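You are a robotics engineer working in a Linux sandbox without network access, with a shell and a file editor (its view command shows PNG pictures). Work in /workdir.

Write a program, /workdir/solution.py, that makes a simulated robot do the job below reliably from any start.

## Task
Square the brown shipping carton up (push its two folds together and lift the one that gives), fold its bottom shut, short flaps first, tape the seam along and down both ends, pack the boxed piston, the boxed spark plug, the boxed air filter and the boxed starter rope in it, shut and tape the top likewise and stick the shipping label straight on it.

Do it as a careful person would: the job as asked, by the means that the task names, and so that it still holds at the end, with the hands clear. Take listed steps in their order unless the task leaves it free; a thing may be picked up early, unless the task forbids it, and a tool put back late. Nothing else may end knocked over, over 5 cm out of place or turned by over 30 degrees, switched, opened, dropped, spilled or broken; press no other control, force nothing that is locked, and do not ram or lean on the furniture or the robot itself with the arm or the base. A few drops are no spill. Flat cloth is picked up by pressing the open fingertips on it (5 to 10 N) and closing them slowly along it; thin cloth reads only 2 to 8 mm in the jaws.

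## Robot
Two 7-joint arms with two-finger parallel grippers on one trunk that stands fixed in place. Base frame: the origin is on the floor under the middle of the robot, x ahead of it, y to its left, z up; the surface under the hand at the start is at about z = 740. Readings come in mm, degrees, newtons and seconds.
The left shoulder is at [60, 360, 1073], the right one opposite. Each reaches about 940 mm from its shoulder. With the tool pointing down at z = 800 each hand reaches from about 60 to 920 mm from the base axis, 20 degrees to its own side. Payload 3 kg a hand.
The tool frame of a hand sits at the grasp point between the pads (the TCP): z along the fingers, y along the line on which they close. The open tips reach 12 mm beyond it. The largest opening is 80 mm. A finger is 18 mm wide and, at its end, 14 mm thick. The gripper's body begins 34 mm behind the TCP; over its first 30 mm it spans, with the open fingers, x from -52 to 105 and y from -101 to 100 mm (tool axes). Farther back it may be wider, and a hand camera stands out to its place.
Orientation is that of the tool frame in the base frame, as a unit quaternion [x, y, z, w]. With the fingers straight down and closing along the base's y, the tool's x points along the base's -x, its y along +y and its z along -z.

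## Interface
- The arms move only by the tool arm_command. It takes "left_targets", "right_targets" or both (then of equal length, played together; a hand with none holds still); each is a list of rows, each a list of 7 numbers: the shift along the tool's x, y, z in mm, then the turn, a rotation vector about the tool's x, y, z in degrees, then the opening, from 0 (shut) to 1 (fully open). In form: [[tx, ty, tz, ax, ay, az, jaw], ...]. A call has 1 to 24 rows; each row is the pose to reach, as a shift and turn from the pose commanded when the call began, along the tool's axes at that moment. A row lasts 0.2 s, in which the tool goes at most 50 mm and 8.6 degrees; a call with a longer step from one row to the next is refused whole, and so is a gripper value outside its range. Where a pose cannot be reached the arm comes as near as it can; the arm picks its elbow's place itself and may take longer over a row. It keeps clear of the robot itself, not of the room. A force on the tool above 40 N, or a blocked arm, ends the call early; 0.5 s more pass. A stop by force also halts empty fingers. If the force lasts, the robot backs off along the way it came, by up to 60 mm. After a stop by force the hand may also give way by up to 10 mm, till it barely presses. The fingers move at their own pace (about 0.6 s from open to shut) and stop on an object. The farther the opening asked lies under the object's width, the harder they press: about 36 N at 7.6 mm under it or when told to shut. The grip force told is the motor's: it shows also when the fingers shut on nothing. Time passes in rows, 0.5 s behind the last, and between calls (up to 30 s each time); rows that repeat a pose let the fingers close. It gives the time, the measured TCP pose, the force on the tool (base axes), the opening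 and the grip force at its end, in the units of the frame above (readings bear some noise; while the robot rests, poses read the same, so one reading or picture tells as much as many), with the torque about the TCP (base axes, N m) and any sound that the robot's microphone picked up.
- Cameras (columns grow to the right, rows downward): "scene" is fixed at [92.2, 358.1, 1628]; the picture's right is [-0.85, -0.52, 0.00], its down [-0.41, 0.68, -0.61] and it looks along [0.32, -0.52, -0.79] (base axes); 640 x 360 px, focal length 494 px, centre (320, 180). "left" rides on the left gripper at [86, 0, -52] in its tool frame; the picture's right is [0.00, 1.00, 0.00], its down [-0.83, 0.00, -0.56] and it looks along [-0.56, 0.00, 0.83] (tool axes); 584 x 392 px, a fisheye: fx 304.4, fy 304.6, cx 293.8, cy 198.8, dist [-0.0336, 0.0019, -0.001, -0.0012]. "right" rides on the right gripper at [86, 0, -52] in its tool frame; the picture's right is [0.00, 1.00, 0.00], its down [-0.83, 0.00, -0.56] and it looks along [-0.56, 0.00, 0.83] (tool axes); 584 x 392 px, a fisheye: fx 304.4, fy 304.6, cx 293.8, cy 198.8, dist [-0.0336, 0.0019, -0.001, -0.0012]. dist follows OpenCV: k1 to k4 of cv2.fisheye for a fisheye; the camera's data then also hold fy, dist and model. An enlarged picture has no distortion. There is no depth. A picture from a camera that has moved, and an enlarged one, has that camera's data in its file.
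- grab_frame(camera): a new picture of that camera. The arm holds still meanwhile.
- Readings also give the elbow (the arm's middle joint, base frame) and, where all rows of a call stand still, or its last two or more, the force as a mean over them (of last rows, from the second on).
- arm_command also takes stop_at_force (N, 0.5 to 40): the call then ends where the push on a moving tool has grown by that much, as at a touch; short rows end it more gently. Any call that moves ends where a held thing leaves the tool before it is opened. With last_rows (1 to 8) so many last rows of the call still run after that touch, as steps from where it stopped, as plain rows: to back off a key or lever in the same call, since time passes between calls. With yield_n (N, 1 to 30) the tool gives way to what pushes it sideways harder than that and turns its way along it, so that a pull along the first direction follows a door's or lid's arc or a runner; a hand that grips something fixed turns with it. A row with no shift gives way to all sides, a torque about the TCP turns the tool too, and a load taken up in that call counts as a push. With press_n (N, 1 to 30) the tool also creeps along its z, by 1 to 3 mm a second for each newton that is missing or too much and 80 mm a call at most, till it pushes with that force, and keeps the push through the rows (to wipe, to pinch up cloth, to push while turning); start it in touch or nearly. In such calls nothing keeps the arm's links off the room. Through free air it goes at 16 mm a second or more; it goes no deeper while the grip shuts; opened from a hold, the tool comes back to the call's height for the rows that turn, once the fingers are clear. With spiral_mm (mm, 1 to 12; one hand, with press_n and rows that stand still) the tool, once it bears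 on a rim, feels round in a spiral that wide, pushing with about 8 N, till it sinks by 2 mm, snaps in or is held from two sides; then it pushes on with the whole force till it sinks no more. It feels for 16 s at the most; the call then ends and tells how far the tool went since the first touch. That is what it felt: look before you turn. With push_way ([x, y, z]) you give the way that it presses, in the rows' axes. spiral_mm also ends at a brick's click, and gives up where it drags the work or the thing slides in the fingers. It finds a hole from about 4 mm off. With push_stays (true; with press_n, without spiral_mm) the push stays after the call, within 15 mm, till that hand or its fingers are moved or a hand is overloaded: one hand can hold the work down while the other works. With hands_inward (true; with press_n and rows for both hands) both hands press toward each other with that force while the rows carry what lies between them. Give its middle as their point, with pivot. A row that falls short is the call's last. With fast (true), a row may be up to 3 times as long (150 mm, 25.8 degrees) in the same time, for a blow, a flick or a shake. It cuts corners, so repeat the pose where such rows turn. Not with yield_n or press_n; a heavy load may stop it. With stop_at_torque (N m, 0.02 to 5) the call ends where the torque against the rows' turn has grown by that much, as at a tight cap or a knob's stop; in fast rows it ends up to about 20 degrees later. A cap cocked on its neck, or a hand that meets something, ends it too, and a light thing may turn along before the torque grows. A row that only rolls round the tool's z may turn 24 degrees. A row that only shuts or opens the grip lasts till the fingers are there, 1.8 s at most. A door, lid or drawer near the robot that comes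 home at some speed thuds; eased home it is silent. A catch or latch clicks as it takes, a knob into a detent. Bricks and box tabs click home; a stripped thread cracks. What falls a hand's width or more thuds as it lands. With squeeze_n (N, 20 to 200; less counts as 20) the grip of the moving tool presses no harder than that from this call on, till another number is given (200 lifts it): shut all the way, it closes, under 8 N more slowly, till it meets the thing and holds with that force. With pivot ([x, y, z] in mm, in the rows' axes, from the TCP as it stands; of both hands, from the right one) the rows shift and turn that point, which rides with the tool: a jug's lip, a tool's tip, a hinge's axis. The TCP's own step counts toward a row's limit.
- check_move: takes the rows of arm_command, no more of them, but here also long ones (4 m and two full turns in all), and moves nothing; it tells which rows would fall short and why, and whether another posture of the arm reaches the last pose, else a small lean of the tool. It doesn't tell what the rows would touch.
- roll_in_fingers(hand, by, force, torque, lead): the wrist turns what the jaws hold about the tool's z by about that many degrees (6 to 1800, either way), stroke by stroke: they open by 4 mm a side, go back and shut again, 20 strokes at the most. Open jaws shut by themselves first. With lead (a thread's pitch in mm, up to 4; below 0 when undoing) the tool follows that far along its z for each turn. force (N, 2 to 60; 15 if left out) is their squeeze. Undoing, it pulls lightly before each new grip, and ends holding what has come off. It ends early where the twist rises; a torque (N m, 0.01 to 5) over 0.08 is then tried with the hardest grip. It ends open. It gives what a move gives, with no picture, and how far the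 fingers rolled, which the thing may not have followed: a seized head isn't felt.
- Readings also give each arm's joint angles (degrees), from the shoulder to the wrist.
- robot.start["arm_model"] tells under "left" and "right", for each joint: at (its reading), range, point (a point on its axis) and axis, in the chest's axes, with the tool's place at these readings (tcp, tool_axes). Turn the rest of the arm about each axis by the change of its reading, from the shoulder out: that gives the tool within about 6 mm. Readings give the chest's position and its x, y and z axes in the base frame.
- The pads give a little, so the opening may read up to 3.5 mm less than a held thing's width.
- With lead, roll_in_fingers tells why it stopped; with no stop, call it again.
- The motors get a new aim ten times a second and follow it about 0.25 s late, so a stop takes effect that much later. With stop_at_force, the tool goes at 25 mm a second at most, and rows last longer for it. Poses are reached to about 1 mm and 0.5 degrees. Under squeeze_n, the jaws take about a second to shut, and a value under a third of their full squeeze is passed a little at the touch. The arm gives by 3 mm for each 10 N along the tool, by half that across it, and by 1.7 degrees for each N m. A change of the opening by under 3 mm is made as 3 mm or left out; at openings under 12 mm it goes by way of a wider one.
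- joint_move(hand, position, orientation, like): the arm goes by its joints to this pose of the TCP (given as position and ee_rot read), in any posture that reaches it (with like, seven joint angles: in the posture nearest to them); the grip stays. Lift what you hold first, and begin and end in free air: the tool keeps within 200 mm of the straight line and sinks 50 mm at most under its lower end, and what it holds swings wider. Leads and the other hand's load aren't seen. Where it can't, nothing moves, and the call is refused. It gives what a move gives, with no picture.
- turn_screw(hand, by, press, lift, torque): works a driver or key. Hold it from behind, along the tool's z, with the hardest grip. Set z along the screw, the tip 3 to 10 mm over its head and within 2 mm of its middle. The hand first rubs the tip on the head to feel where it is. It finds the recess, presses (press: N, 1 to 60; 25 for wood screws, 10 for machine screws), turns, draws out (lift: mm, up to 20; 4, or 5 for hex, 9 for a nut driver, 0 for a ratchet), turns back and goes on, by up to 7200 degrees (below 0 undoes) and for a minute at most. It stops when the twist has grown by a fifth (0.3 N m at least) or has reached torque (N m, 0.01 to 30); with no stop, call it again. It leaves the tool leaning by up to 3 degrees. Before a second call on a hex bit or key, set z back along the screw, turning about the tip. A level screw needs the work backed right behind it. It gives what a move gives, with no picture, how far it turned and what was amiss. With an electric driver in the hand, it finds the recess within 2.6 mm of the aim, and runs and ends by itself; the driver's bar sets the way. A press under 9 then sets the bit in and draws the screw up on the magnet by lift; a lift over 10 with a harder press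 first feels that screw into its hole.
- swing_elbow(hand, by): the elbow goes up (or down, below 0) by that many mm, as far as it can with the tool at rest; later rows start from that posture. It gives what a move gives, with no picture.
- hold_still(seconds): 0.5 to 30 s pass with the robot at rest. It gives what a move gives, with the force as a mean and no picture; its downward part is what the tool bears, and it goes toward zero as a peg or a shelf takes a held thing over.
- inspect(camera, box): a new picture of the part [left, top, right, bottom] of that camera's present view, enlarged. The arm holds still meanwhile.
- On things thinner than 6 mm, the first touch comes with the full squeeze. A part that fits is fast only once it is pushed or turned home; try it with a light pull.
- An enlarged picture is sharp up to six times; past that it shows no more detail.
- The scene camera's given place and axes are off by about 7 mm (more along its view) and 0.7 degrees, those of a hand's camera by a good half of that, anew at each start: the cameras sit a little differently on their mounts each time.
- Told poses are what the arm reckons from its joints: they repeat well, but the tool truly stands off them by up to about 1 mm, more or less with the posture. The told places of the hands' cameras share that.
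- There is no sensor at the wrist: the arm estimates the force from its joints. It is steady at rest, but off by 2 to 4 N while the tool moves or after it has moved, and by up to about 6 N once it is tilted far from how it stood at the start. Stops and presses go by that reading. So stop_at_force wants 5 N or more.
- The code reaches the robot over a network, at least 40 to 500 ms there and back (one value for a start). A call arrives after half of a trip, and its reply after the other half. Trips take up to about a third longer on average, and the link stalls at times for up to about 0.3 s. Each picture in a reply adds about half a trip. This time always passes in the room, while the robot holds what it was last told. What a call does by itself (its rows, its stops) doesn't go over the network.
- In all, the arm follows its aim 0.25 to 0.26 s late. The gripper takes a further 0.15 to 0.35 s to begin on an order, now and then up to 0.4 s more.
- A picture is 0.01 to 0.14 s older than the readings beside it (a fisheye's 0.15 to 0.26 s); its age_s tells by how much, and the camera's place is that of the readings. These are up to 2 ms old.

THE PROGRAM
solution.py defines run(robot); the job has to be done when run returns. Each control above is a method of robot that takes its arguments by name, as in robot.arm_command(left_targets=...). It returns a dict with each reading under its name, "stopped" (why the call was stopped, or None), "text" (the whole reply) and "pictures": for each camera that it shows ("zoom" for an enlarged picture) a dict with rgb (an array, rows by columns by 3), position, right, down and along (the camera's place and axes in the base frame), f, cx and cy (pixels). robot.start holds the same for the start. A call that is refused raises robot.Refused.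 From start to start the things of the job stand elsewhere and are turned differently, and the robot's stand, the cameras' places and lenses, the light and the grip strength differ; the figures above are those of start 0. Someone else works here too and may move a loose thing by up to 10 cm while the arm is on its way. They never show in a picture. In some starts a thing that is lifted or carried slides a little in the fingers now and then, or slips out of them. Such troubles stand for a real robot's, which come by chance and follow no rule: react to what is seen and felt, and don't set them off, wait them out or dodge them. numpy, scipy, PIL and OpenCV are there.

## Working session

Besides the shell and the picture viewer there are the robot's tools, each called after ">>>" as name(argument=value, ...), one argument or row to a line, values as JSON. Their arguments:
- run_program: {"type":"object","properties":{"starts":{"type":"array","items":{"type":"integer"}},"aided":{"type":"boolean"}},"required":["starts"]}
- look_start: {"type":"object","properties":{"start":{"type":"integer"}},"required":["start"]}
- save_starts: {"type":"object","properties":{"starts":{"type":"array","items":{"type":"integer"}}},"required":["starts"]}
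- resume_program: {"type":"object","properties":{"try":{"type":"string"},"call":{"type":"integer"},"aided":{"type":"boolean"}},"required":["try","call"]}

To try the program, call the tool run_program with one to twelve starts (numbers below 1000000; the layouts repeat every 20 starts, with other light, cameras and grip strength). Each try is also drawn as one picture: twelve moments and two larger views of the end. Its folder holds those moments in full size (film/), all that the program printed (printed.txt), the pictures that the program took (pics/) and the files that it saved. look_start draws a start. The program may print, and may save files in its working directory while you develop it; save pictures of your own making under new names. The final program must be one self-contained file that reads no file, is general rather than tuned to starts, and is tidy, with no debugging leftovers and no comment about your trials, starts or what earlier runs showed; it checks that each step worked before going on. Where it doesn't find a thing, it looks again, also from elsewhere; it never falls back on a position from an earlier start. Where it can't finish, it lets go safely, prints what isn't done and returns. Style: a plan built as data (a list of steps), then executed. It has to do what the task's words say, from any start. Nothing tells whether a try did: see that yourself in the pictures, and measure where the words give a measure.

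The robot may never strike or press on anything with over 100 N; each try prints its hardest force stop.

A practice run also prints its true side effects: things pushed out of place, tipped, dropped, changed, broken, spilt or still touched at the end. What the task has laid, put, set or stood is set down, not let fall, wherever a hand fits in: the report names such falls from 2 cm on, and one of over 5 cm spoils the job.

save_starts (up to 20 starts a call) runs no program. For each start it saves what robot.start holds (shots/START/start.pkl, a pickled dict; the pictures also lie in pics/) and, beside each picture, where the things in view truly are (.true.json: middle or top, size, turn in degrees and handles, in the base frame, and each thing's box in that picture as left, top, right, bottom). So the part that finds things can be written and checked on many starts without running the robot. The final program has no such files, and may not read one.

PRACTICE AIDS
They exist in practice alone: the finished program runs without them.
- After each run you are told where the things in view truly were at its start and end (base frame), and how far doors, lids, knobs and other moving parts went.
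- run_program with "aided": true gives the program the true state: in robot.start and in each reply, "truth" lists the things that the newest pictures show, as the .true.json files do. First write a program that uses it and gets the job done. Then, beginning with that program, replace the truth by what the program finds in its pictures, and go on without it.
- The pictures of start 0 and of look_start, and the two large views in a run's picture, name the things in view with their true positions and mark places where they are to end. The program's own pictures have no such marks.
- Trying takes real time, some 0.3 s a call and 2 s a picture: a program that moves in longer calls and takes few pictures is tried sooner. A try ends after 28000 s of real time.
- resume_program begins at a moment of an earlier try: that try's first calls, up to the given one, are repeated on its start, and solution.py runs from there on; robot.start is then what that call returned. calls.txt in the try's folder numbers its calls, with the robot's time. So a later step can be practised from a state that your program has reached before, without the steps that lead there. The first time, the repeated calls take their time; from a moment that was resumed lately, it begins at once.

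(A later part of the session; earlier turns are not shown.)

>>> run_program(
  starts=[800,801,802,803,805,806,809,810,814,816,817,819],
  aided=true,
)

```text
start 800: the program ran to its end; ended at 1224 s after 630 calls; force stops 0; side effects: parcel label is still touched; picture: runs/096_start800/film.png
truly, at the start (base frame, mm): brown shipping carton middle [420.0, -132.0, 742.0], turned -89.0 degrees; boxed piston middle [419.0, 200.0, 768.0], turned -29.0 degrees; brown shipping carton inside top [375.0, -134.0, 828.0], turned -89.0 degrees; boxed spark plug middle [392.0, 298.0, 753.0], turned 90.0 degrees; boxed air filter middle [530.0, 92.0, 757.0], turned 147.0 degrees; boxed starter rope middle [361.0, 101.0, 755.0], turned -157.0 degrees; shipping label middle [646.0, 185.0, 815.0], turned -99.0 degrees; carton leaflet middle [779.0, -184.0, 873.0], turned -82.0 degrees; label feeder middle [672.0, 181.0, 777.0], turned -99.0 degrees; brown shipping carton back top flap middle [518.0, -300.0, 752.0], turned to 0.0 degrees (shut 90.0, open 0.0); brown shipping carton front top flap middle [514.0, -130.0, 742.0], turned to 0.0 degrees (shut 90.0, open 0.0); brown shipping carton left top flap middle [509.0, -95.0, 749.0], turned to 0.0 degrees (shut 90.0, open 0.0); brown shipping carton back wall middle [424.0, -302.0, 752.0], turned to 178.0 degrees (shut 90.0, open 0.0); brown shipping carton left wall middle [419.0, -97.0, 749.0], turned to 2.0 degrees (shut 90.0, open 0.0); red tape gun middle [494.0, -506.0, 769.0], turned 2.0 degrees; brown shipping carton back bottom flap middle [330.0, -305.0, 752.0], turned to 0.0 degrees (shut 90.0, open 0.0)
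truly, at the end (base frame, mm): brown shipping carton middle [558.0, -241.0, 792.0], turned -122.0 degrees; shipping label middle [420.0, 340.0, 1063.0], turned 95.0 degrees; red tape gun middle [502.0, -509.0, 769.0], turned 2.0 degrees; brown shipping carton right top flap middle [440.0, -265.0, 838.0], turned to 91.0 degrees (shut 90.0, open 0.0); brown shipping carton right wall middle [418.0, -302.0, 792.0], turned to 87.8 degrees (shut 90.0, open 0.0); brown shipping carton front top flap middle [521.0, -218.0, 843.0], turned to 90.2 degrees (shut 90.0, open 0.0); label feeder middle [672.0, 181.0, 777.0], turned -99.0 degrees; brown shipping carton back top flap middle [443.0, -178.0, 843.0], turned to 90.2 degrees (shut 90.0, open 0.0)
truly, parts that move: brown shipping carton back top flap turns from 90 (shut) to 0 (open) degrees: 0 at the start, -2.6 to 90.3 on the way, 90.2 at the end; brown shipping carton front top flap turns from 90 (shut) to 0 (open) degrees: 0 at the start, -2.1 to 90.3 on the way, 90.2 at the end; brown shipping carton left top flap turns from 90 (shut) to 0 (open) degrees: 0 at the start, -0.3 to 154.3 on the way, 90 at the end; brown shipping carton back wall turns from 90 (shut) to 0 (open) degrees: 178 at the start, 45 to 178 on the way, 92.2 at the end; brown shipping carton left wall turns from 90 (shut) to 0 (open) degrees: 2 at the start, 2 to 135 on the way, 87.8 at the end; brown shipping carton back bottom flap turns from 90 (shut) to 0 (open) degrees: 0 at the start, -1.5 to 90.3 on the way, 90 at the end; brown shipping carton front bottom flap turns from 90 (shut) to 0 (open) degrees: 0 at the start, -1.5 to 90.3 on the way, 90 at the end; brown shipping carton left bottom flap turns from 90 (shut) to 0 (open) degrees: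 0 at the start, -0.3 to 153.8 on the way, 89.7 at the end
Trying to pack the piston: the piston is not in the hand.
Trying to pack the piston: the piston is not in the carton.
Trying to lay the label on: the label is not on the carton.
Trying to lay the label on: the label is not to be seen.
Trying to lay the label on: the label is not on the carton.
Trying to lay the label on: the label is not to be seen.
Trying to lay the label on: the label is not on the carton.
Trying to lay the label on: the label is not to be seen.
Trying to lay the label on: the label is not on the carton.
Trying to lay the label on: the label is not to be seen.
Trying to lay the label on: the label is not on the carton.
Trying to lay the label on: the label is not to be seen.
Trying to lay the label on: the label is not on the carton.
GAVE UP lay the label on

start 801: the program ran to its end; ended at 1468 s after 602 calls; force stops 0; side effects: none; picture: runs/096_start801/film.png
truly, at the start (base frame, mm): brown shipping carton middle [370.0, -94.0, 742.0], turned -80.0 degrees; boxed piston middle [414.0, 261.0, 768.0], turned 123.0 degrees; brown shipping carton inside top [326.0, -101.0, 828.0], turned -80.0 degrees; boxed spark plug middle [376.0, 151.0, 753.0], turned -75.0 degrees; boxed air filter middle [515.0, 216.0, 757.0], turned -117.0 degrees; boxed starter rope middle [550.0, 36.0, 755.0], turned -71.0 degrees; shipping label middle [659.0, 170.0, 815.0], turned -106.0 degrees; brown shipping carton back top flap middle [492.0, -244.0, 752.0], turned to 0.0 degrees (shut 90.0, open 0.0); carton leaflet middle [842.0, -188.0, 873.0], turned -92.0 degrees; brown shipping carton back wall middle [400.0, -261.0, 752.0], turned to 178.0 degrees (shut 90.0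, open 0.0); label feeder middle [684.0, 163.0, 777.0], turned -106.0 degrees; brown shipping carton right wall middle [406.0, -296.0, 745.0], turned to 2.0 degrees (shut 90.0, open 0.0); brown shipping carton front top flap middle [462.0, -77.0, 742.0], turned to 0.0 degrees (shut 90.0, open 0.0); brown shipping carton left top flap middle [452.0, -43.0, 749.0], turned to 0.0 degrees (shut 90.0, open 0.0); red tape gun middle [494.0, -506.0, 769.0], turned 2.0 degrees; brown shipping carton left wall middle [364.0, -59.0, 749.0], turned to 2.0 degrees (shut 90.0, open 0.0)
truly, at the end (base frame, mm): brown shipping carton middle [555.0, -232.0, 792.0], turned -115.0 degrees; shipping label middle [438.0, -183.0, 845.0], turned 155.0 degrees; brown shipping carton right top flap middle [440.0, -269.0, 839.0], turned to 90.7 degrees (shut 90.0, open 0.0); brown shipping carton right wall middle [423.0, -308.0, 792.0], turned to 87.8 degrees (shut 90.0, open 0.0); red tape gun middle [584.0, -521.0, 769.0], turned 3.0 degrees; brown shipping carton front top flap middle [516.0, -214.0, 843.0], turned to 90.2 degrees (shut 90.0, open 0.0); brown shipping carton back top flap middle [435.0, -183.0, 843.0], turned to 90.2 degrees (shut 90.0, open 0.0)
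truly, parts that move: brown shipping carton back top flap turns from 90 (shut) to 0 (open) degrees: 0 at the start, -2.8 to 90.3 on the way, 90.2 at the end; brown shipping carton back wall turns from 90 (shut) to 0 (open) degrees: 178 at the start, 45 to 178 on the way, 92.2 at the end; brown shipping carton right wall turns from 90 (shut) to 0 (open) degrees: 2 at the start, 2 to 135 on the way, 87.8 at the end; brown shipping carton front top flap turns from 90 (shut) to 0 (open) degrees: 0 at the start, -2.4 to 90.3 on the way, 90.2 at the end; brown shipping carton left top flap turns from 90 (shut) to 0 (open) degrees: 0 at the start, -0.4 to 156 on the way, 92.3 at the end; brown shipping carton left wall turns from 90 (shut) to 0 (open) degrees: 2 at the start, 2 to 135 on the way, 87.8 at the end; brown shipping carton back bottom flap turns from 90 (shut) to 0 (open) degrees: 0 at the start, -1.4 to 90.3 on the way, 90 at the end; brown shipping carton right bottom flap turns from 90 (shut) to 0 (open) degrees: -0 at the start, -0 to 154.5 on the way, 89.7 at the end
Trying to tape the top: the tape does not take on the carton.
Trying to tape the top: the seam is not taped.
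done

start 802: the program ran to its end; ended at 1247 s after 524 calls; force stops 0; side effects: none; picture: runs/096_start802/film.png
truly, at the start (base frame, mm): brown shipping carton middle [400.0, -113.0, 742.0], turned -81.0 degrees; boxed piston middle [337.0, 72.0, 768.0], turned -147.0 degrees; brown shipping carton inside top [356.0, -120.0, 828.0], turned -81.0 degrees; boxed spark plug middle [286.0, 224.0, 753.0], turned -74.0 degrees; boxed air filter middle [413.0, 319.0, 757.0], turned -176.0 degrees; boxed starter rope middle [450.0, 114.0, 755.0], turned 18.0 degrees; shipping label middle [567.0, 167.0, 815.0], turned -97.0 degrees; label feeder middle [593.0, 163.0, 777.0], turned -97.0 degrees; brown shipping carton back top flap middle [519.0, -266.0, 752.0], turned to 0.0 degrees (shut 90.0, open 0.0); brown shipping carton back wall middle [426.0, -280.0, 752.0], turned to 178.0 degrees (shut 90.0, open 0.0); carton leaflet middle [759.0, -203.0, 873.0], turned -102.0 degrees; brown shipping carton front top flap middle [492.0, -98.0, 742.0], turned to 0.0 degrees (shut 90.0, open 0.0); brown shipping carton left top flap middle [483.0, -64.0, 749.0], turned to 0.0 degrees (shut 90.0, open 0.0); brown shipping carton back bottom flap middle [334.0, -295.0, 752.0], turned to 0.0 degrees (shut 90.0, open 0.0); brown shipping carton left wall middle [394.0, -78.0, 749.0], turned to 2.0 degrees (shut 90.0, open 0.0); brown shipping carton front bottom flap middle [307.0, -127.0, 742.0], turned to 0.0 degrees (shut 90.0, open 0.0)
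truly, at the end (base frame, mm): brown shipping carton middle [523.0, -227.0, 792.0], turned -113.0 degrees; shipping label middle [402.0, -179.0, 845.0], turned 156.0 degrees; red tape gun middle [447.0, -508.0, 769.0], turned 0.0 degrees; brown shipping carton right top flap middle [410.0, -267.0, 838.0], turned to 91.5 degrees (shut 90.0, open 0.0); brown shipping carton right wall middle [394.0, -307.0, 792.0], turned to 87.8 degrees (shut 90.0, open 0.0); label feeder middle [593.0, 163.0, 777.0], turned -97.0 degrees; brown shipping carton front top flap middle [484.0, -210.0, 843.0], turned to 90.2 degrees (shut 90.0, open 0.0); brown shipping carton back top flap middle [401.0, -181.0, 843.0], turned to 90.2 degrees (shut 90.0, open 0.0)
truly, parts that move: brown shipping carton back top flap turns from 90 (shut) to 0 (open) degrees: 0 at the start, -3.3 to 90.3 on the way, 90.2 at the end; brown shipping carton back wall turns from 90 (shut) to 0 (open) degrees: 178 at the start, 45 to 178 on the way, 92.2 at the end; brown shipping carton front top flap turns from 90 (shut) to 0 (open) degrees: 0 at the start, -2.8 to 90.3 on the way, 90.2 at the end; brown shipping carton left top flap turns from 90 (shut) to 0 (open) degrees: 0 at the start, -0.4 to 154.9 on the way, 91.3 at the end; brown shipping carton back bottom flap turns from 90 (shut) to 0 (open) degrees: 0 at the start, -1.1 to 90.3 on the way, 90 at the end; brown shipping carton left wall turns from 90 (shut) to 0 (open) degrees: 2 at the start, 2 to 135 on the way, 87.8 at the end; brown shipping carton front bottom flap turns from 90 (shut) to 0 (open) degrees: 0 at the start, -1.6 to 90.3 on the way, 90 at the end; brown shipping carton right wall turns from 90 (shut) to 0 (open) degrees: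 2 at the start, 2 to 88.5 on the way, 87.8 at the end
done

start 803: the program ran to its end; ended at 1120 s after 538 calls; force stops 0; side effects: none; picture: runs/096_start803/film.png
truly, at the start (base frame, mm): brown shipping carton middle [505.0, -54.0, 742.0], turned -82.0 degrees; boxed piston middle [410.0, 161.0, 768.0], turned -121.0 degrees; brown shipping carton inside top [461.0, -61.0, 828.0], turned -82.0 degrees; boxed spark plug middle [430.0, 283.0, 753.0], turned 68.0 degrees; boxed air filter middle [533.0, 198.0, 757.0], turned -176.0 degrees; boxed starter rope middle [553.0, 120.0, 755.0], turned 91.0 degrees; shipping label middle [633.0, 239.0, 815.0], turned -87.0 degrees; brown shipping carton back top flap middle [623.0, -209.0, 752.0], turned to 0.0 degrees (shut 90.0, open 0.0); brown shipping carton back wall middle [530.0, -222.0, 752.0], turned to 178.0 degrees (shut 90.0, open 0.0); label feeder middle [659.0, 240.0, 777.0], turned -87.0 degrees; brown shipping carton back bottom flap middle [437.0, -236.0, 752.0], turned to 0.0 degrees (shut 90.0, open 0.0); brown shipping carton front top flap middle [598.0, -41.0, 742.0], turned to 0.0 degrees (shut 90.0, open 0.0); red tape gun middle [544.0, -456.0, 769.0], turned 2.0 degrees; brown shipping carton left top flap middle [589.0, -7.0, 749.0], turned to 0.0 degrees (shut 90.0, open 0.0); brown shipping carton left wall middle [500.0, -19.0, 749.0], turned to 2.0 degrees (shut 90.0, open 0.0); carton leaflet middle [882.0, -72.0, 873.0], turned -97.0 degrees
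truly, at the end (base frame, mm): brown shipping carton middle [558.0, -239.0, 792.0], turned -123.0 degrees; shipping label middle [447.0, -172.0, 845.0], turned 148.0 degrees; brown shipping carton right top flap middle [440.0, -259.0, 839.0], turned to 90.7 degrees (shut 90.0, open 0.0); red tape gun middle [549.0, -457.0, 769.0], turned 1.0 degrees; brown shipping carton right wall middle [417.0, -296.0, 792.0], turned to 87.8 degrees (shut 90.0, open 0.0); label feeder middle [659.0, 240.0, 777.0], turned -87.0 degrees; brown shipping carton front top flap middle [522.0, -216.0, 843.0], turned to 90.2 degrees (shut 90.0, open 0.0)
truly, parts that move: brown shipping carton back top flap turns from 90 (shut) to 0 (open) degrees: 0 at the start, -4.2 to 90.3 on the way, 90.2 at the end; brown shipping carton back wall turns from 90 (shut) to 0 (open) degrees: 178 at the start, 45 to 178 on the way, 92.2 at the end; brown shipping carton back bottom flap turns from 90 (shut) to 0 (open) degrees: 0 at the start, -1.4 to 90.3 on the way, 90 at the end; brown shipping carton front top flap turns from 90 (shut) to 0 (open) degrees: 0 at the start, -2.3 to 90.3 on the way, 90.2 at the end; brown shipping carton left top flap turns from 90 (shut) to 0 (open) degrees: 0 at the start, -0.3 to 156.6 on the way, 91.5 at the end; brown shipping carton left wall turns from 90 (shut) to 0 (open) degrees: 2 at the start, 2 to 135 on the way, 87.8 at the end; brown shipping carton front bottom flap turns from 90 (shut) to 0 (open) degrees: 0 at the start, -2.6 to 90.3 on the way, 90 at the end; brown shipping carton left bottom flap turns from 90 (shut) to 0 (open) degrees: 0 at the start, 0 to 155.1 on the way, 89.7 at the end
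done

start 805: the program ran to its end; ended at 1125 s after 535 calls; force stops 0; side effects: none; picture: runs/096_start805/film.png
truly, at the start (base frame, mm): brown shipping carton middle [390.0, -67.0, 742.0], turned -90.0 degrees; boxed piston middle [473.0, 143.0, 768.0], turned -25.0 degrees; brown shipping carton inside top [345.0, -67.0, 828.0], turned -90.0 degrees; boxed spark plug middle [376.0, 122.0, 753.0], turned 89.0 degrees; boxed air filter middle [414.0, 241.0, 757.0], turned -115.0 degrees; boxed starter rope middle [507.0, 383.0, 755.0], turned -95.0 degrees; shipping label middle [657.0, 142.0, 815.0], turned -54.0 degrees; carton leaflet middle [785.0, -230.0, 873.0], turned -96.0 degrees; brown shipping carton front top flap middle [484.0, -67.0, 742.0], turned to 0.0 degrees (shut 90.0, open 0.0); brown shipping carton back top flap middle [483.0, -237.0, 752.0], turned to 0.0 degrees (shut 90.0, open 0.0); brown shipping carton left top flap middle [480.0, -32.0, 749.0], turned to 0.0 degrees (shut 90.0, open 0.0); label feeder middle [678.0, 157.0, 777.0], turned -54.0 degrees; brown shipping carton left wall middle [390.0, -32.0, 749.0], turned to 2.0 degrees (shut 90.0, open 0.0); brown shipping carton back wall middle [389.0, -237.0, 752.0], turned to 178.0 degrees (shut 90.0, open 0.0)
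truly, at the end (base frame, mm): brown shipping carton middle [546.0, -235.0, 792.0], turned -120.0 degrees; shipping label middle [431.0, -172.0, 845.0], turned 150.0 degrees; red tape gun middle [503.0, -458.0, 769.0], turned 1.0 degrees; brown shipping carton right top flap middle [428.0, -261.0, 839.0], turned to 89.9 degrees (shut 90.0, open 0.0); brown shipping carton right wall middle [408.0, -299.0, 792.0], turned to 87.8 degrees (shut 90.0, open 0.0); brown shipping carton front top flap middle [508.0, -213.0, 843.0], turned to 90.2 degrees (shut 90.0, open 0.0); brown shipping carton back top flap middle [430.0, -175.0, 843.0], turned to 90.2 degrees (shut 90.0, open 0.0)
truly, parts that move: brown shipping carton front top flap turns from 90 (shut) to 0 (open) degrees: 0 at the start, -2.7 to 90.3 on the way, 90.2 at the end; brown shipping carton back top flap turns from 90 (shut) to 0 (open) degrees: 0 at the start, -4.3 to 90.3 on the way, 90.2 at the end; brown shipping carton left top flap turns from 90 (shut) to 0 (open) degrees: 0 at the start, -0.4 to 153.2 on the way, 89.9 at the end; brown shipping carton left wall turns from 90 (shut) to 0 (open) degrees: 2 at the start, 2 to 135 on the way, 87.8 at the end; brown shipping carton back wall turns from 90 (shut) to 0 (open) degrees: 178 at the start, 45 to 178 on the way, 92.2 at the end; brown shipping carton back bottom flap turns from 90 (shut) to 0 (open) degrees: 0 at the start, -1.4 to 90.3 on the way, 90 at the end; brown shipping carton right top flap turns from 90 (shut) to 0 (open) degrees: -0 at the start, -0 to 155.3 on the way, 89.9 at the end; brown shipping carton right wall turns from 90 (shut) to 0 (open) degrees: 2 at the start, 2 to 87.8 on the way, 87.8 at the end
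done

start 806: the program ran to its end; ended at 1177 s after 556 calls; force stops 0; side effects: none; picture: runs/096_start806/film.png
truly, at the start (base frame, mm): brown shipping carton middle [477.0, -141.0, 742.0], turned -10.0 degrees; boxed piston middle [421.0, 69.0, 768.0], turned -45.0 degrees; brown shipping carton inside top [470.0, -185.0, 828.0], turned -10.0 degrees; boxed spark plug middle [410.0, 267.0, 753.0], turned -120.0 degrees; boxed air filter middle [545.0, 341.0, 757.0], turned 159.0 degrees; boxed starter rope middle [531.0, 146.0, 755.0], turned -133.0 degrees; shipping label middle [703.0, 159.0, 815.0], turned -86.0 degrees; brown shipping carton back bottom flap middle [628.0, -264.0, 752.0], turned to 0.0 degrees (shut 90.0, open 0.0); brown shipping carton front bottom flap middle [461.0, -234.0, 742.0], turned to 0.1 degrees (shut 90.0, open 0.0); brown shipping carton back wall middle [645.0, -172.0, 752.0], turned to 178.0 degrees (shut 90.0, open 0.0); brown shipping carton left bottom flap middle [427.0, -223.0, 749.0], turned to 0.0 degrees (shut 90.0, open 0.0); red tape gun middle [544.0, -506.0, 769.0], turned 2.0 degrees; brown shipping carton left wall middle [443.0, -135.0, 749.0], turned to 2.0 degrees (shut 90.0, open 0.0); label feeder middle [729.0, 161.0, 777.0], turned -86.0 degrees; brown shipping carton back top flap middle [661.0, -79.0, 752.0], turned to 0.0 degrees (shut 90.0, open 0.0); brown shipping carton right top flap middle [695.0, -89.0, 745.0], turned to 0.3 degrees (shut 90.0, open 0.0)
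truly, at the end (base frame, mm): brown shipping carton middle [564.0, -243.0, 792.0], turned -124.0 degrees; shipping label middle [454.0, -171.0, 845.0], turned 146.0 degrees; brown shipping carton right top flap middle [444.0, -261.0, 839.0], turned to 90.3 degrees (shut 90.0, open 0.0); red tape gun middle [552.0, -506.0, 769.0], turned 1.0 degrees; brown shipping carton right wall middle [421.0, -297.0, 792.0], turned to 87.7 degrees (shut 90.0, open 0.0); brown shipping carton front top flap middle [528.0, -219.0, 843.0], turned to 90.2 degrees (shut 90.0, open 0.0)
truly, parts that move: brown shipping carton back bottom flap turns from 90 (shut) to 0 (open) degrees: 0 at the start, -1.5 to 90.3 on the way, 90 at the end; brown shipping carton front bottom flap turns from 90 (shut) to 0 (open) degrees: 0.1 at the start, -1.7 to 90.3 on the way, 90 at the end; brown shipping carton back wall turns from 90 (shut) to 0 (open) degrees: 178 at the start, 45 to 178 on the way, 92.3 at the end; brown shipping carton left bottom flap turns from 90 (shut) to 0 (open) degrees: 0 at the start, -0.2 to 157.4 on the way, 89.7 at the end; brown shipping carton left wall turns from 90 (shut) to 0 (open) degrees: 2 at the start, 2 to 135 on the way, 87.7 at the end; brown shipping carton back top flap turns from 90 (shut) to 0 (open) degrees: 0 at the start, -4.1 to 90.3 on the way, 90.2 at the end; brown shipping carton right top flap turns from 90 (shut) to 0 (open) degrees: 0.3 at the start, 0.3 to 154.6 on the way, 90.3 at the end; brown shipping carton left top flap turns from 90 (shut) to 0 (open) degrees: 0 at the start, -0.2 to 156.9 on the way, 91.8 at the end
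Trying to square the carton up: out of reach.
Trying to square the carton up: the carton does not stay square.
done

start 809: the program ran to its end; ended at 1218 s after 577 calls; force stops 0; side effects: none; picture: runs/096_start809/film.png
truly, at the start (base frame, mm): brown shipping carton middle [602.0, -98.0, 742.0], turned -119.0 degrees; boxed piston middle [660.0, 317.0, 768.0], turned 73.0 degrees; brown shipping carton inside top [563.0, -77.0, 828.0], turned -119.0 degrees; boxed spark plug middle [414.0, 133.0, 753.0], turned -85.0 degrees; boxed air filter middle [653.0, 166.0, 757.0], turned -174.0 degrees; boxed starter rope middle [535.0, 155.0, 755.0], turned 61.0 degrees; shipping label middle [796.0, 69.0, 815.0], turned -52.0 degrees; brown shipping carton back top flap middle [603.0, -293.0, 752.0], turned to 0.0 degrees (shut 90.0, open 0.0); brown shipping carton back wall middle [520.0, -247.0, 752.0], turned to 178.0 degrees (shut 90.0, open 0.0); brown shipping carton left bottom flap middle [541.0, -24.0, 749.0], turned to 0.0 degrees (shut 90.0, open 0.0); brown shipping carton front top flap middle [685.0, -144.0, 742.0], turned to 0.0 degrees (shut 90.0, open 0.0); label feeder middle [816.0, 85.0, 777.0], turned -52.0 degrees; brown shipping carton front bottom flap middle [520.0, -53.0, 742.0], turned to 0.0 degrees (shut 90.0, open 0.0); brown shipping carton left top flap middle [698.0, -111.0, 749.0], turned to 0.0 degrees (shut 90.0, open 0.0); brown shipping carton left wall middle [619.0, -68.0, 749.0], turned to 2.0 degrees (shut 90.0, open 0.0); red tape gun middle [594.0, -506.0, 769.0], turned 2.0 degrees
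truly, at the end (base frame, mm): brown shipping carton middle [584.0, -234.0, 792.0], turned -125.0 degrees; shipping label middle [475.0, -159.0, 845.0], turned 145.0 degrees; brown shipping carton right top flap middle [465.0, -251.0, 839.0], turned to 89.9 degrees (shut 90.0, open 0.0); brown shipping carton right wall middle [441.0, -287.0, 792.0], turned to 87.8 degrees (shut 90.0, open 0.0); red tape gun middle [600.0, -507.0, 769.0], turned 1.0 degrees; brown shipping carton front top flap middle [549.0, -209.0, 843.0], turned to 90.2 degrees (shut 90.0, open 0.0)
truly, parts that move: brown shipping carton back top flap turns from 90 (shut) to 0 (open) degrees: 0 at the start, -3.5 to 90.3 on the way, 90.2 at the end; brown shipping carton back wall turns from 90 (shut) to 0 (open) degrees: 178 at the start, 45 to 178 on the way, 92.2 at the end; brown shipping carton left bottom flap turns from 90 (shut) to 0 (open) degrees: 0 at the start, -0.1 to 157.4 on the way, 89.7 at the end; brown shipping carton front top flap turns from 90 (shut) to 0 (open) degrees: 0 at the start, -1.8 to 90.3 on the way, 90.2 at the end; brown shipping carton front bottom flap turns from 90 (shut) to 0 (open) degrees: 0 at the start, -1.6 to 90.3 on the way, 90 at the end; brown shipping carton left top flap turns from 90 (shut) to 0 (open) degrees: 0 at the start, -0.2 to 153.4 on the way, 89.9 at the end; brown shipping carton left wall turns from 90 (shut) to 0 (open) degrees: 2 at the start, 2 to 135 on the way, 87.8 at the end; brown shipping carton back bottom flap turns from 90 (shut) to 0 (open) degrees: 0 at the start, -1.5 to 90.3 on the way, 90 at the end
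Trying to pack the piston: stopped in row 5 (left hand): the held thing left the tool; the commanded pose is now the measured one.
Trying to pack the piston: the piston is not in the carton.
Trying to pack the piston: stopped in row 3 (left hand): the held thing left the tool; the commanded pose is now the measured one.
Trying to pack the piston: the piston is not in the carton.
done

start 810: the program ran to its end; ended at 1235 s after 539 calls; force stops 0; side effects: none; picture: runs/096_start810/film.png
truly, at the start (base frame, mm): brown shipping carton middle [494.0, -84.0, 742.0], turned -102.0 degrees; boxed piston middle [482.0, 272.0, 768.0], turned 89.0 degrees; brown shipping carton inside top [451.0, -74.0, 828.0], turned -102.0 degrees; boxed spark plug middle [484.0, 361.0, 753.0], turned -106.0 degrees; boxed air filter middle [555.0, 142.0, 757.0], turned 74.0 degrees; boxed starter rope middle [447.0, 157.0, 755.0], turned -144.0 degrees; shipping label middle [736.0, 58.0, 815.0], turned -90.0 degrees; brown shipping carton back top flap middle [549.0, -270.0, 752.0], turned to 0.0 degrees (shut 90.0, open 0.0); brown shipping carton back wall middle [458.0, -250.0, 752.0], turned to 178.0 degrees (shut 90.0, open 0.0); brown shipping carton right top flap middle [538.0, -303.0, 745.0], turned to -0.0 degrees (shut 90.0, open 0.0); brown shipping carton right wall middle [450.0, -284.0, 745.0], turned to 2.0 degrees (shut 90.0, open 0.0); brown shipping carton front top flap middle [586.0, -104.0, 742.0], turned to 0.0 degrees (shut 90.0, open 0.0); brown shipping carton left top flap middle [590.0, -69.0, 749.0], turned to 0.0 degrees (shut 90.0, open 0.0); brown shipping carton left wall middle [502.0, -49.0, 749.0], turned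 to 2.0 degrees (shut 90.0, open 0.0); brown shipping carton back bottom flap middle [366.0, -229.0, 752.0], turned to 0.0 degrees (shut 90.0, open 0.0); brown shipping carton right bottom flap middle [362.0, -265.0, 745.0], turned to -0.0 degrees (shut 90.0, open 0.0)
truly, at the end (base frame, mm): brown shipping carton middle [568.0, -243.0, 792.0], turned -124.0 degrees; shipping label middle [458.0, -178.0, 845.0], turned 147.0 degrees; red tape gun middle [546.0, -509.0, 769.0], turned 1.0 degrees; brown shipping carton right top flap middle [448.0, -261.0, 839.0], turned to 90.5 degrees (shut 90.0, open 0.0); brown shipping carton right wall middle [425.0, -298.0, 792.0], turned to 87.8 degrees (shut 90.0, open 0.0); brown shipping carton front top flap middle [532.0, -219.0, 843.0], turned to 90.2 degrees (shut 90.0, open 0.0); brown shipping carton back top flap middle [456.0, -175.0, 843.0], turned to 90.2 degrees (shut 90.0, open 0.0)
truly, parts that move: brown shipping carton back top flap turns from 90 (shut) to 0 (open) degrees: 0 at the start, -3.2 to 90.3 on the way, 90.2 at the end; brown shipping carton back wall turns from 90 (shut) to 0 (open) degrees: 178 at the start, 45 to 178 on the way, 92.2 at the end; brown shipping carton right top flap turns from 90 (shut) to 0 (open) degrees: -0 at the start, -0 to 156.2 on the way, 90.5 at the end; brown shipping carton right wall turns from 90 (shut) to 0 (open) degrees: 2 at the start, 2 to 135 on the way, 87.8 at the end; brown shipping carton front top flap turns from 90 (shut) to 0 (open) degrees: 0 at the start, -2.5 to 90.3 on the way, 90.2 at the end; brown shipping carton left top flap turns from 90 (shut) to 0 (open) degrees: 0 at the start, -0.3 to 153.6 on the way, 90.2 at the end; brown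 shipping carton left wall turns from 90 (shut) to 0 (open) degrees: 2 at the start, 2 to 135 on the way, 87.8 at the end; brown shipping carton back bottom flap turns from 90 (shut) to 0 (open) degrees: 0 at the start, -1.5 to 90.3 on the way, 90 at the end
Trying to tape the top: stopped in row 17 (right hand): the held thing left the tool; the commanded pose is now the measured one.
done

start 814: the program ran to its end; ended at 1232 s after 540 calls; force stops 0; side effects: none; picture: runs/096_start814/film.png
truly, at the start (base frame, mm): brown shipping carton middle [669.0, -99.0, 742.0], turned -94.0 degrees; boxed piston middle [445.0, 160.0, 768.0], turned 167.0 degrees; brown shipping carton inside top [625.0, -96.0, 828.0], turned -94.0 degrees; boxed spark plug middle [452.0, 254.0, 753.0], turned 89.0 degrees; boxed air filter middle [567.0, 220.0, 757.0], turned -159.0 degrees; boxed starter rope middle [549.0, 108.0, 755.0], turned 12.0 degrees; shipping label middle [741.0, 195.0, 815.0], turned -64.0 degrees; brown shipping carton back bottom flap middle [564.0, -263.0, 752.0], turned to 0.0 degrees (shut 90.0, open 0.0); brown shipping carton front bottom flap middle [576.0, -93.0, 742.0], turned to 0.0 degrees (shut 90.0, open 0.0); brown shipping carton back wall middle [658.0, -269.0, 752.0], turned to 178.0 degrees (shut 90.0, open 0.0); brown shipping carton left bottom flap middle [582.0, -58.0, 749.0], turned to 0.0 degrees (shut 90.0, open 0.0); brown shipping carton left wall middle [672.0, -64.0, 749.0], turned to 2.0 degrees (shut 90.0, open 0.0); label feeder middle [765.0, 207.0, 777.0], turned -64.0 degrees; brown shipping carton back top flap middle [752.0, -275.0, 752.0], turned to 0.0 degrees (shut 90.0, open 0.0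); red tape gun middle [594.0, -506.0, 769.0], turned 2.0 degrees; brown shipping carton front top flap middle [763.0, -106.0, 742.0], turned to 0.0 degrees (shut 90.0, open 0.0)
truly, at the end (base frame, mm): brown shipping carton middle [589.0, -234.0, 792.0], turned -127.0 degrees; shipping label middle [483.0, -157.0, 845.0], turned 142.0 degrees; brown shipping carton right top flap middle [470.0, -247.0, 838.0], turned to 91.1 degrees (shut 90.0, open 0.0); red tape gun middle [597.0, -507.0, 769.0], turned 1.0 degrees; brown shipping carton right wall middle [445.0, -282.0, 792.0], turned to 87.8 degrees (shut 90.0, open 0.0); brown shipping carton front top flap middle [555.0, -208.0, 843.0], turned to 90.2 degrees (shut 90.0, open 0.0)
truly, parts that move: brown shipping carton back bottom flap turns from 90 (shut) to 0 (open) degrees: 0 at the start, -1.5 to 90.3 on the way, 90 at the end; brown shipping carton front bottom flap turns from 90 (shut) to 0 (open) degrees: 0 at the start, -1.5 to 90.3 on the way, 90 at the end; brown shipping carton back wall turns from 90 (shut) to 0 (open) degrees: 178 at the start, 45 to 178 on the way, 92.2 at the end; brown shipping carton left bottom flap turns from 90 (shut) to 0 (open) degrees: 0 at the start, -0.2 to 156.5 on the way, 89.7 at the end; brown shipping carton left wall turns from 90 (shut) to 0 (open) degrees: 2 at the start, 2 to 135 on the way, 87.8 at the end; brown shipping carton back top flap turns from 90 (shut) to 0 (open) degrees: 0 at the start, -3 to 90.3 on the way, 90.2 at the end; brown shipping carton front top flap turns from 90 (shut) to 0 (open) degrees: 0 at the start, -2.6 to 90.3 on the way, 90.2 at the end; brown shipping carton right bottom flap turns from 90 (shut) to 0 (open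) degrees: -0 at the start, -0 to 154.9 on the way, 89.8 at the end
done

start 816: the program ran to its end; ended at 1232 s after 581 calls; force stops 0; side effects: none; picture: runs/096_start816/film.png
truly, at the start (base frame, mm): brown shipping carton middle [429.0, -137.0, 742.0], turned -95.0 degrees; boxed piston middle [339.0, 64.0, 768.0], turned -28.0 degrees; brown shipping carton inside top [385.0, -133.0, 828.0], turned -95.0 degrees; boxed spark plug middle [332.0, 168.0, 753.0], turned 100.0 degrees; boxed air filter middle [539.0, 292.0, 757.0], turned -178.0 degrees; boxed starter rope middle [482.0, 113.0, 755.0], turned 58.0 degrees; shipping label middle [686.0, 93.0, 815.0], turned -66.0 degrees; label feeder middle [709.0, 104.0, 777.0], turned -66.0 degrees; brown shipping carton back top flap middle [508.0, -315.0, 752.0], turned to 0.0 degrees (shut 90.0, open 0.0); brown shipping carton back wall middle [414.0, -306.0, 752.0], turned to 178.0 degrees (shut 90.0, open 0.0); brown shipping carton right top flap middle [501.0, -349.0, 745.0], turned to -0.0 degrees (shut 90.0, open 0.0); brown shipping carton front top flap middle [523.0, -145.0, 742.0], turned to 0.0 degrees (shut 90.0, open 0.0); brown shipping carton right wall middle [411.0, -341.0, 745.0], turned to 2.0 degrees (shut 90.0, open 0.0); brown shipping carton left top flap middle [522.0, -110.0, 749.0], turned to 0.0 degrees (shut 90.0, open 0.0); brown shipping carton left wall middle [433.0, -102.0, 749.0], turned to 2.0 degrees (shut 90.0, open 0.0); brown shipping carton back bottom flap middle [321.0, -298.0, 752.0], turned to 0.0 degrees (shut 90.0, open 0.0)
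truly, at the end (base frame, mm): brown shipping carton middle [559.0, -231.0, 792.0], turned -119.0 degrees; shipping label middle [447.0, -178.0, 845.0], turned 152.0 degrees; red tape gun middle [504.0, -510.0, 769.0], turned 1.0 degrees; brown shipping carton right top flap middle [441.0, -259.0, 839.0], turned to 90.0 degrees (shut 90.0, open 0.0); brown shipping carton right wall middle [421.0, -297.0, 792.0], turned to 87.8 degrees (shut 90.0, open 0.0); brown shipping carton front top flap middle [521.0, -210.0, 843.0], turned to 90.2 degrees (shut 90.0, open 0.0)
truly, parts that move: brown shipping carton back top flap turns from 90 (shut) to 0 (open) degrees: 0 at the start, -2.2 to 90.3 on the way, 90.2 at the end; brown shipping carton back wall turns from 90 (shut) to 0 (open) degrees: 178 at the start, 45 to 178 on the way, 92.2 at the end; brown shipping carton right top flap turns from 90 (shut) to 0 (open) degrees: -0 at the start, -0 to 152.9 on the way, 90 at the end; brown shipping carton front top flap turns from 90 (shut) to 0 (open) degrees: 0 at the start, -2.7 to 90.3 on the way, 90.2 at the end; brown shipping carton right wall turns from 90 (shut) to 0 (open) degrees: 2 at the start, 2 to 135 on the way, 87.8 at the end; brown shipping carton left top flap turns from 90 (shut) to 0 (open) degrees: 0 at the start, -0.3 to 155.6 on the way, 91.1 at the end; brown shipping carton left wall turns from 90 (shut) to 0 (open) degrees: 2 at the start, 2 to 135 on the way, 87.8 at the end; brown shipping carton back bottom flap turns from 90 (shut) to 0 (open) degrees: 0 at the start, -1.4 to 90.3 on the way, 90 at the end
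Trying to tape the top: stopped in row 12 (right hand): the held thing left the tool; the commanded pose is now the measured one.
Trying to tape the top: the seam is not taped.
done

start 817: the program ran to its end; ended at 1357 s after 555 calls; force stops 0; side effects: none; picture: runs/096_start817/film.png
truly, at the start (base frame, mm): brown shipping carton middle [485.0, -92.0, 742.0], turned -84.0 degrees; boxed piston middle [475.0, 125.0, 768.0], turned -27.0 degrees; brown shipping carton inside top [441.0, -97.0, 828.0], turned -84.0 degrees; boxed spark plug middle [471.0, 299.0, 753.0], turned -166.0 degrees; boxed air filter middle [579.0, 263.0, 757.0], turned 88.0 degrees; boxed starter rope middle [575.0, 132.0, 755.0], turned 79.0 degrees; shipping label middle [706.0, 104.0, 815.0], turned -102.0 degrees; brown shipping carton back top flap middle [596.0, -251.0, 752.0], turned to 0.0 degrees (shut 90.0, open 0.0); brown shipping carton back wall middle [503.0, -261.0, 752.0], turned to 178.0 degrees (shut 90.0, open 0.0); brown shipping carton back bottom flap middle [410.0, -271.0, 752.0], turned to 0.0 degrees (shut 90.0, open 0.0); brown shipping carton front top flap middle [578.0, -82.0, 742.0], turned to 0.0 degrees (shut 90.0, open 0.0); brown shipping carton left top flap middle [571.0, -47.0, 749.0], turned to 0.0 degrees (shut 90.0, open 0.0); brown shipping carton left wall middle [481.0, -57.0, 749.0], turned to 2.0 degrees (shut 90.0, open 0.0); brown shipping carton front bottom flap middle [392.0, -102.0, 742.0], turned to 0.0 degrees (shut 90.0, open 0.0); brown shipping carton left bottom flap middle [392.0, -66.0, 749.0], turned to 0.0 degrees (shut 90.0, open 0.0); red tape gun middle [594.0, -506.0, 769.0], turned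 2.0 degrees
truly, at the end (base frame, mm): brown shipping carton middle [585.0, -243.0, 792.0], turned -126.0 degrees; shipping label middle [478.0, -171.0, 845.0], turned 145.0 degrees; brown shipping carton right top flap middle [465.0, -257.0, 839.0], turned to 90.8 degrees (shut 90.0, open 0.0); brown shipping carton right wall middle [441.0, -293.0, 792.0], turned to 87.8 degrees (shut 90.0, open 0.0); red tape gun middle [598.0, -510.0, 769.0], turned 2.0 degrees; brown shipping carton front top flap middle [550.0, -218.0, 843.0], turned to 90.2 degrees (shut 90.0, open 0.0)
truly, parts that move: brown shipping carton back top flap turns from 90 (shut) to 0 (open) degrees: 0 at the start, -2.9 to 90.3 on the way, 90.2 at the end; brown shipping carton back wall turns from 90 (shut) to 0 (open) degrees: 178 at the start, 45 to 178 on the way, 92.2 at the end; brown shipping carton back bottom flap turns from 90 (shut) to 0 (open) degrees: 0 at the start, -1.5 to 90.3 on the way, 90 at the end; brown shipping carton front top flap turns from 90 (shut) to 0 (open) degrees: 0 at the start, -2.2 to 90.3 on the way, 90.2 at the end; brown shipping carton left top flap turns from 90 (shut) to 0 (open) degrees: 0 at the start, -0.4 to 154.8 on the way, 91 at the end; brown shipping carton left wall turns from 90 (shut) to 0 (open) degrees: 2 at the start, 2 to 135 on the way, 87.8 at the end; brown shipping carton front bottom flap turns from 90 (shut) to 0 (open) degrees: 0 at the start, -1.6 to 90.3 on the way, 90 at the end; brown shipping carton left bottom flap turns from 90 (shut) to 0 (open) degrees: 0 at the start, -0.2 to 154 on the way, 89.7 at the end
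Trying to pack the air filter: something is in the way to the air filter.
Trying to pack the air filter: the air filter is not in the carton.
done

start 819: the program ran to its end; ended at 1285 s after 607 calls; force stops 0; side effects: none; picture: runs/096_start819/film.png
truly, at the start (base frame, mm): brown shipping carton middle [625.0, -93.0, 742.0], turned -107.0 degrees; boxed piston middle [496.0, 129.0, 768.0], turned 58.0 degrees; brown shipping carton inside top [583.0, -80.0, 828.0], turned -107.0 degrees; boxed spark plug middle [448.0, 313.0, 753.0], turned -64.0 degrees; boxed air filter middle [547.0, 309.0, 757.0], turned 109.0 degrees; boxed starter rope middle [579.0, 135.0, 755.0], turned -175.0 degrees; shipping label middle [676.0, 149.0, 815.0], turned -105.0 degrees; brown shipping carton back bottom flap middle [487.0, -228.0, 752.0], turned to 0.0 degrees (shut 90.0, open 0.0); brown shipping carton back wall middle [576.0, -255.0, 752.0], turned to 178.0 degrees (shut 90.0, open 0.0); brown shipping carton front bottom flap middle [535.0, -66.0, 742.0], turned to 0.0 degrees (shut 90.0, open 0.0); brown shipping carton left bottom flap middle [549.0, -33.0, 749.0], turned to 0.0 degrees (shut 90.0, open 0.0); label feeder middle [701.0, 142.0, 777.0], turned -105.0 degrees; brown shipping carton left wall middle [635.0, -59.0, 749.0], turned to 2.0 degrees (shut 90.0, open 0.0); brown shipping carton back top flap middle [666.0, -282.0, 752.0], turned to 0.0 degrees (shut 90.0, open 0.0); brown shipping carton front top flap middle [715.0, -119.0, 742.0], turned to 0.0 degrees (shut 90.0, open 0.0); brown shipping carton left top flap middle [721.0, -85.0, 749.0], turned to 0.0 degrees (shut 90.0, open 0.0)
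truly, at the end (base frame, mm): brown shipping carton middle [578.0, -235.0, 792.0], turned -126.0 degrees; shipping label middle [620.0, 266.0, 740.0], turned -176.0 degrees; brown shipping carton right top flap middle [459.0, -249.0, 839.0], turned to 90.4 degrees (shut 90.0, open 0.0); red tape gun middle [599.0, -506.0, 769.0], turned 0.0 degrees; brown shipping carton right wall middle [434.0, -284.0, 792.0], turned to 87.8 degrees (shut 90.0, open 0.0); brown shipping carton front top flap middle [544.0, -210.0, 843.0], turned to 90.2 degrees (shut 90.0, open 0.0)
truly, parts that move: brown shipping carton back bottom flap turns from 90 (shut) to 0 (open) degrees: 0 at the start, -1.5 to 90.3 on the way, 90 at the end; brown shipping carton back wall turns from 90 (shut) to 0 (open) degrees: 178 at the start, 45 to 178 on the way, 92.2 at the end; brown shipping carton front bottom flap turns from 90 (shut) to 0 (open) degrees: 0 at the start, -1.7 to 90.3 on the way, 90 at the end; brown shipping carton left bottom flap turns from 90 (shut) to 0 (open) degrees: 0 at the start, -0.2 to 155 on the way, 89.7 at the end; brown shipping carton left wall turns from 90 (shut) to 0 (open) degrees: 2 at the start, 2 to 135 on the way, 87.8 at the end; brown shipping carton back top flap turns from 90 (shut) to 0 (open) degrees: 0 at the start, -3.9 to 90.3 on the way, 90.2 at the end; brown shipping carton front top flap turns from 90 (shut) to 0 (open) degrees: 0 at the start, -1.8 to 90.3 on the way, 90.2 at the end; brown shipping carton left top flap turns from 90 (shut) to 0 (open) degrees: 0 at the start, -0.3 to 154.3 on the way, 90.5 at the end
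Trying to lay the label on: the label is not on the carton.
Trying to lay the label on: the label is not to be seen.
Trying to lay the label on: the label is not on the carton.
Trying to lay the label on: the label is not to be seen.
Trying to lay the label on: the label is not on the carton.
Trying to lay the label on: the label is not to be seen.
Trying to lay the label on: the label is not on the carton.
Trying to lay the label on: the label is not to be seen.
Trying to lay the label on: the label is not on the carton.
Trying to lay the label on: the label is not to be seen.
Trying to lay the label on: the label is not on the carton.
GAVE UP lay the label on
```

```bash
cd /workdir; dev/sum 096 | head -120
```

```text
## 096_start800 == 20 lay the label on [1026s] #511 real 1246 grip g25
10: PRINT Trying to pack the piston: the piston is not in the hand.
10: PRINT Trying to pack the piston: the piston is not in the carton.
20: PRINT Trying to lay the label on: the label is not on the carton.
20: PRINT Trying to lay the label on: the label is not to be seen.
20: PRINT Trying to lay the label on: the label is not on the carton.
20: PRINT Trying to lay the label on: the label is not to be seen.
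20: PRINT Trying to lay the label on: the label is not on the carton.
20: PRINT Trying to lay the label on: the label is not to be seen.
## 096_start801 == end [1468s] real 1742 grip g36
18: > #438 heard: thud
18: PRINT Trying to tape the top: the tape does not take on the carton.
18: PRINT Trying to tape the top: the seam is not taped.
## 096_start802 == end [1247s] real 1507 grip g40
7: REFUSED joint_move it found no way there; nothing moved
## 096_start803 == end [1120s] real 1477 grip g32
## 096_start805 == end [1125s] real 1451 grip g28
## 096_start806 == end [1177s] real 1482 grip g24
1: > #33 left hand out of reach, approached as far as the arm can: row 3 (row 3: the arm would meet the other arm; short by 16.0 mm and 0.0 degrees)
1: PRINT Trying to square the carton up: out of reach.
1: PRINT Trying to square the carton up: the carton does not stay square.
## 096_start809 == end [1218s] real 1524 grip g29
10: STOP #252 stopped in row 5 (left hand): the held thing left the tool
10: PRINT Trying to pack the piston: stopped in row 5 (left hand): the held thing left the tool
10: PRINT Trying to pack the piston: the piston is not in the carton.
10: > #280 heard: thud, thud
10: STOP #280 stopped in row 3 (left hand): the held thing left the tool
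10: PRINT Trying to pack the piston: stopped in row 3 (left hand): the held thing left the tool
10: PRINT Trying to pack the piston: the piston is not in the carton.
## 096_start810 == end [1235s] real 1572 grip g44
18: STOP #458 stopped in row 17 (right hand): the held thing left the tool
18: PRINT Trying to tape the top: stopped in row 17 (right hand): the held thing left the tool
## 096_start814 == end [1232s] real 1556 grip g44
13: REFUSED joint_move it found no way there; nothing moved
## 096_start816 == end [1232s] real 1568 grip g24
18: > #429 heard: thud
18: STOP #429 stopped in row 12 (right hand): the held thing left the tool
18: PRINT Trying to tape the top: stopped in row 12 (right hand): the held thing left the tool
18: PRINT Trying to tape the top: the seam is not taped.
## 096_start817 == end [1357s] real 1590 grip g27
12: PRINT Trying to pack the air filter: something is in the way to the air filter.
12: PRINT Trying to pack the air filter: the air filter is not in the carton.
## 096_start819 == 20 lay the label on [1074s] #489 real 1288 grip g35
20: PRINT Trying to lay the label on: the label is not on the carton.
20: PRINT Trying to lay the label on: the label is not to be seen.
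20: PRINT Trying to lay the label on: the label is not on the carton.
20: PRINT Trying to lay the label on: the label is not to be seen.
20: PRINT Trying to lay the label on: the label is not on the carton.
20: PRINT Trying to lay the label on: the label is not to be seen.
20: PRINT Trying to lay the label on: the label is not on the carton.
20: PRINT Trying to lay the label on: the label is not to be seen.
```

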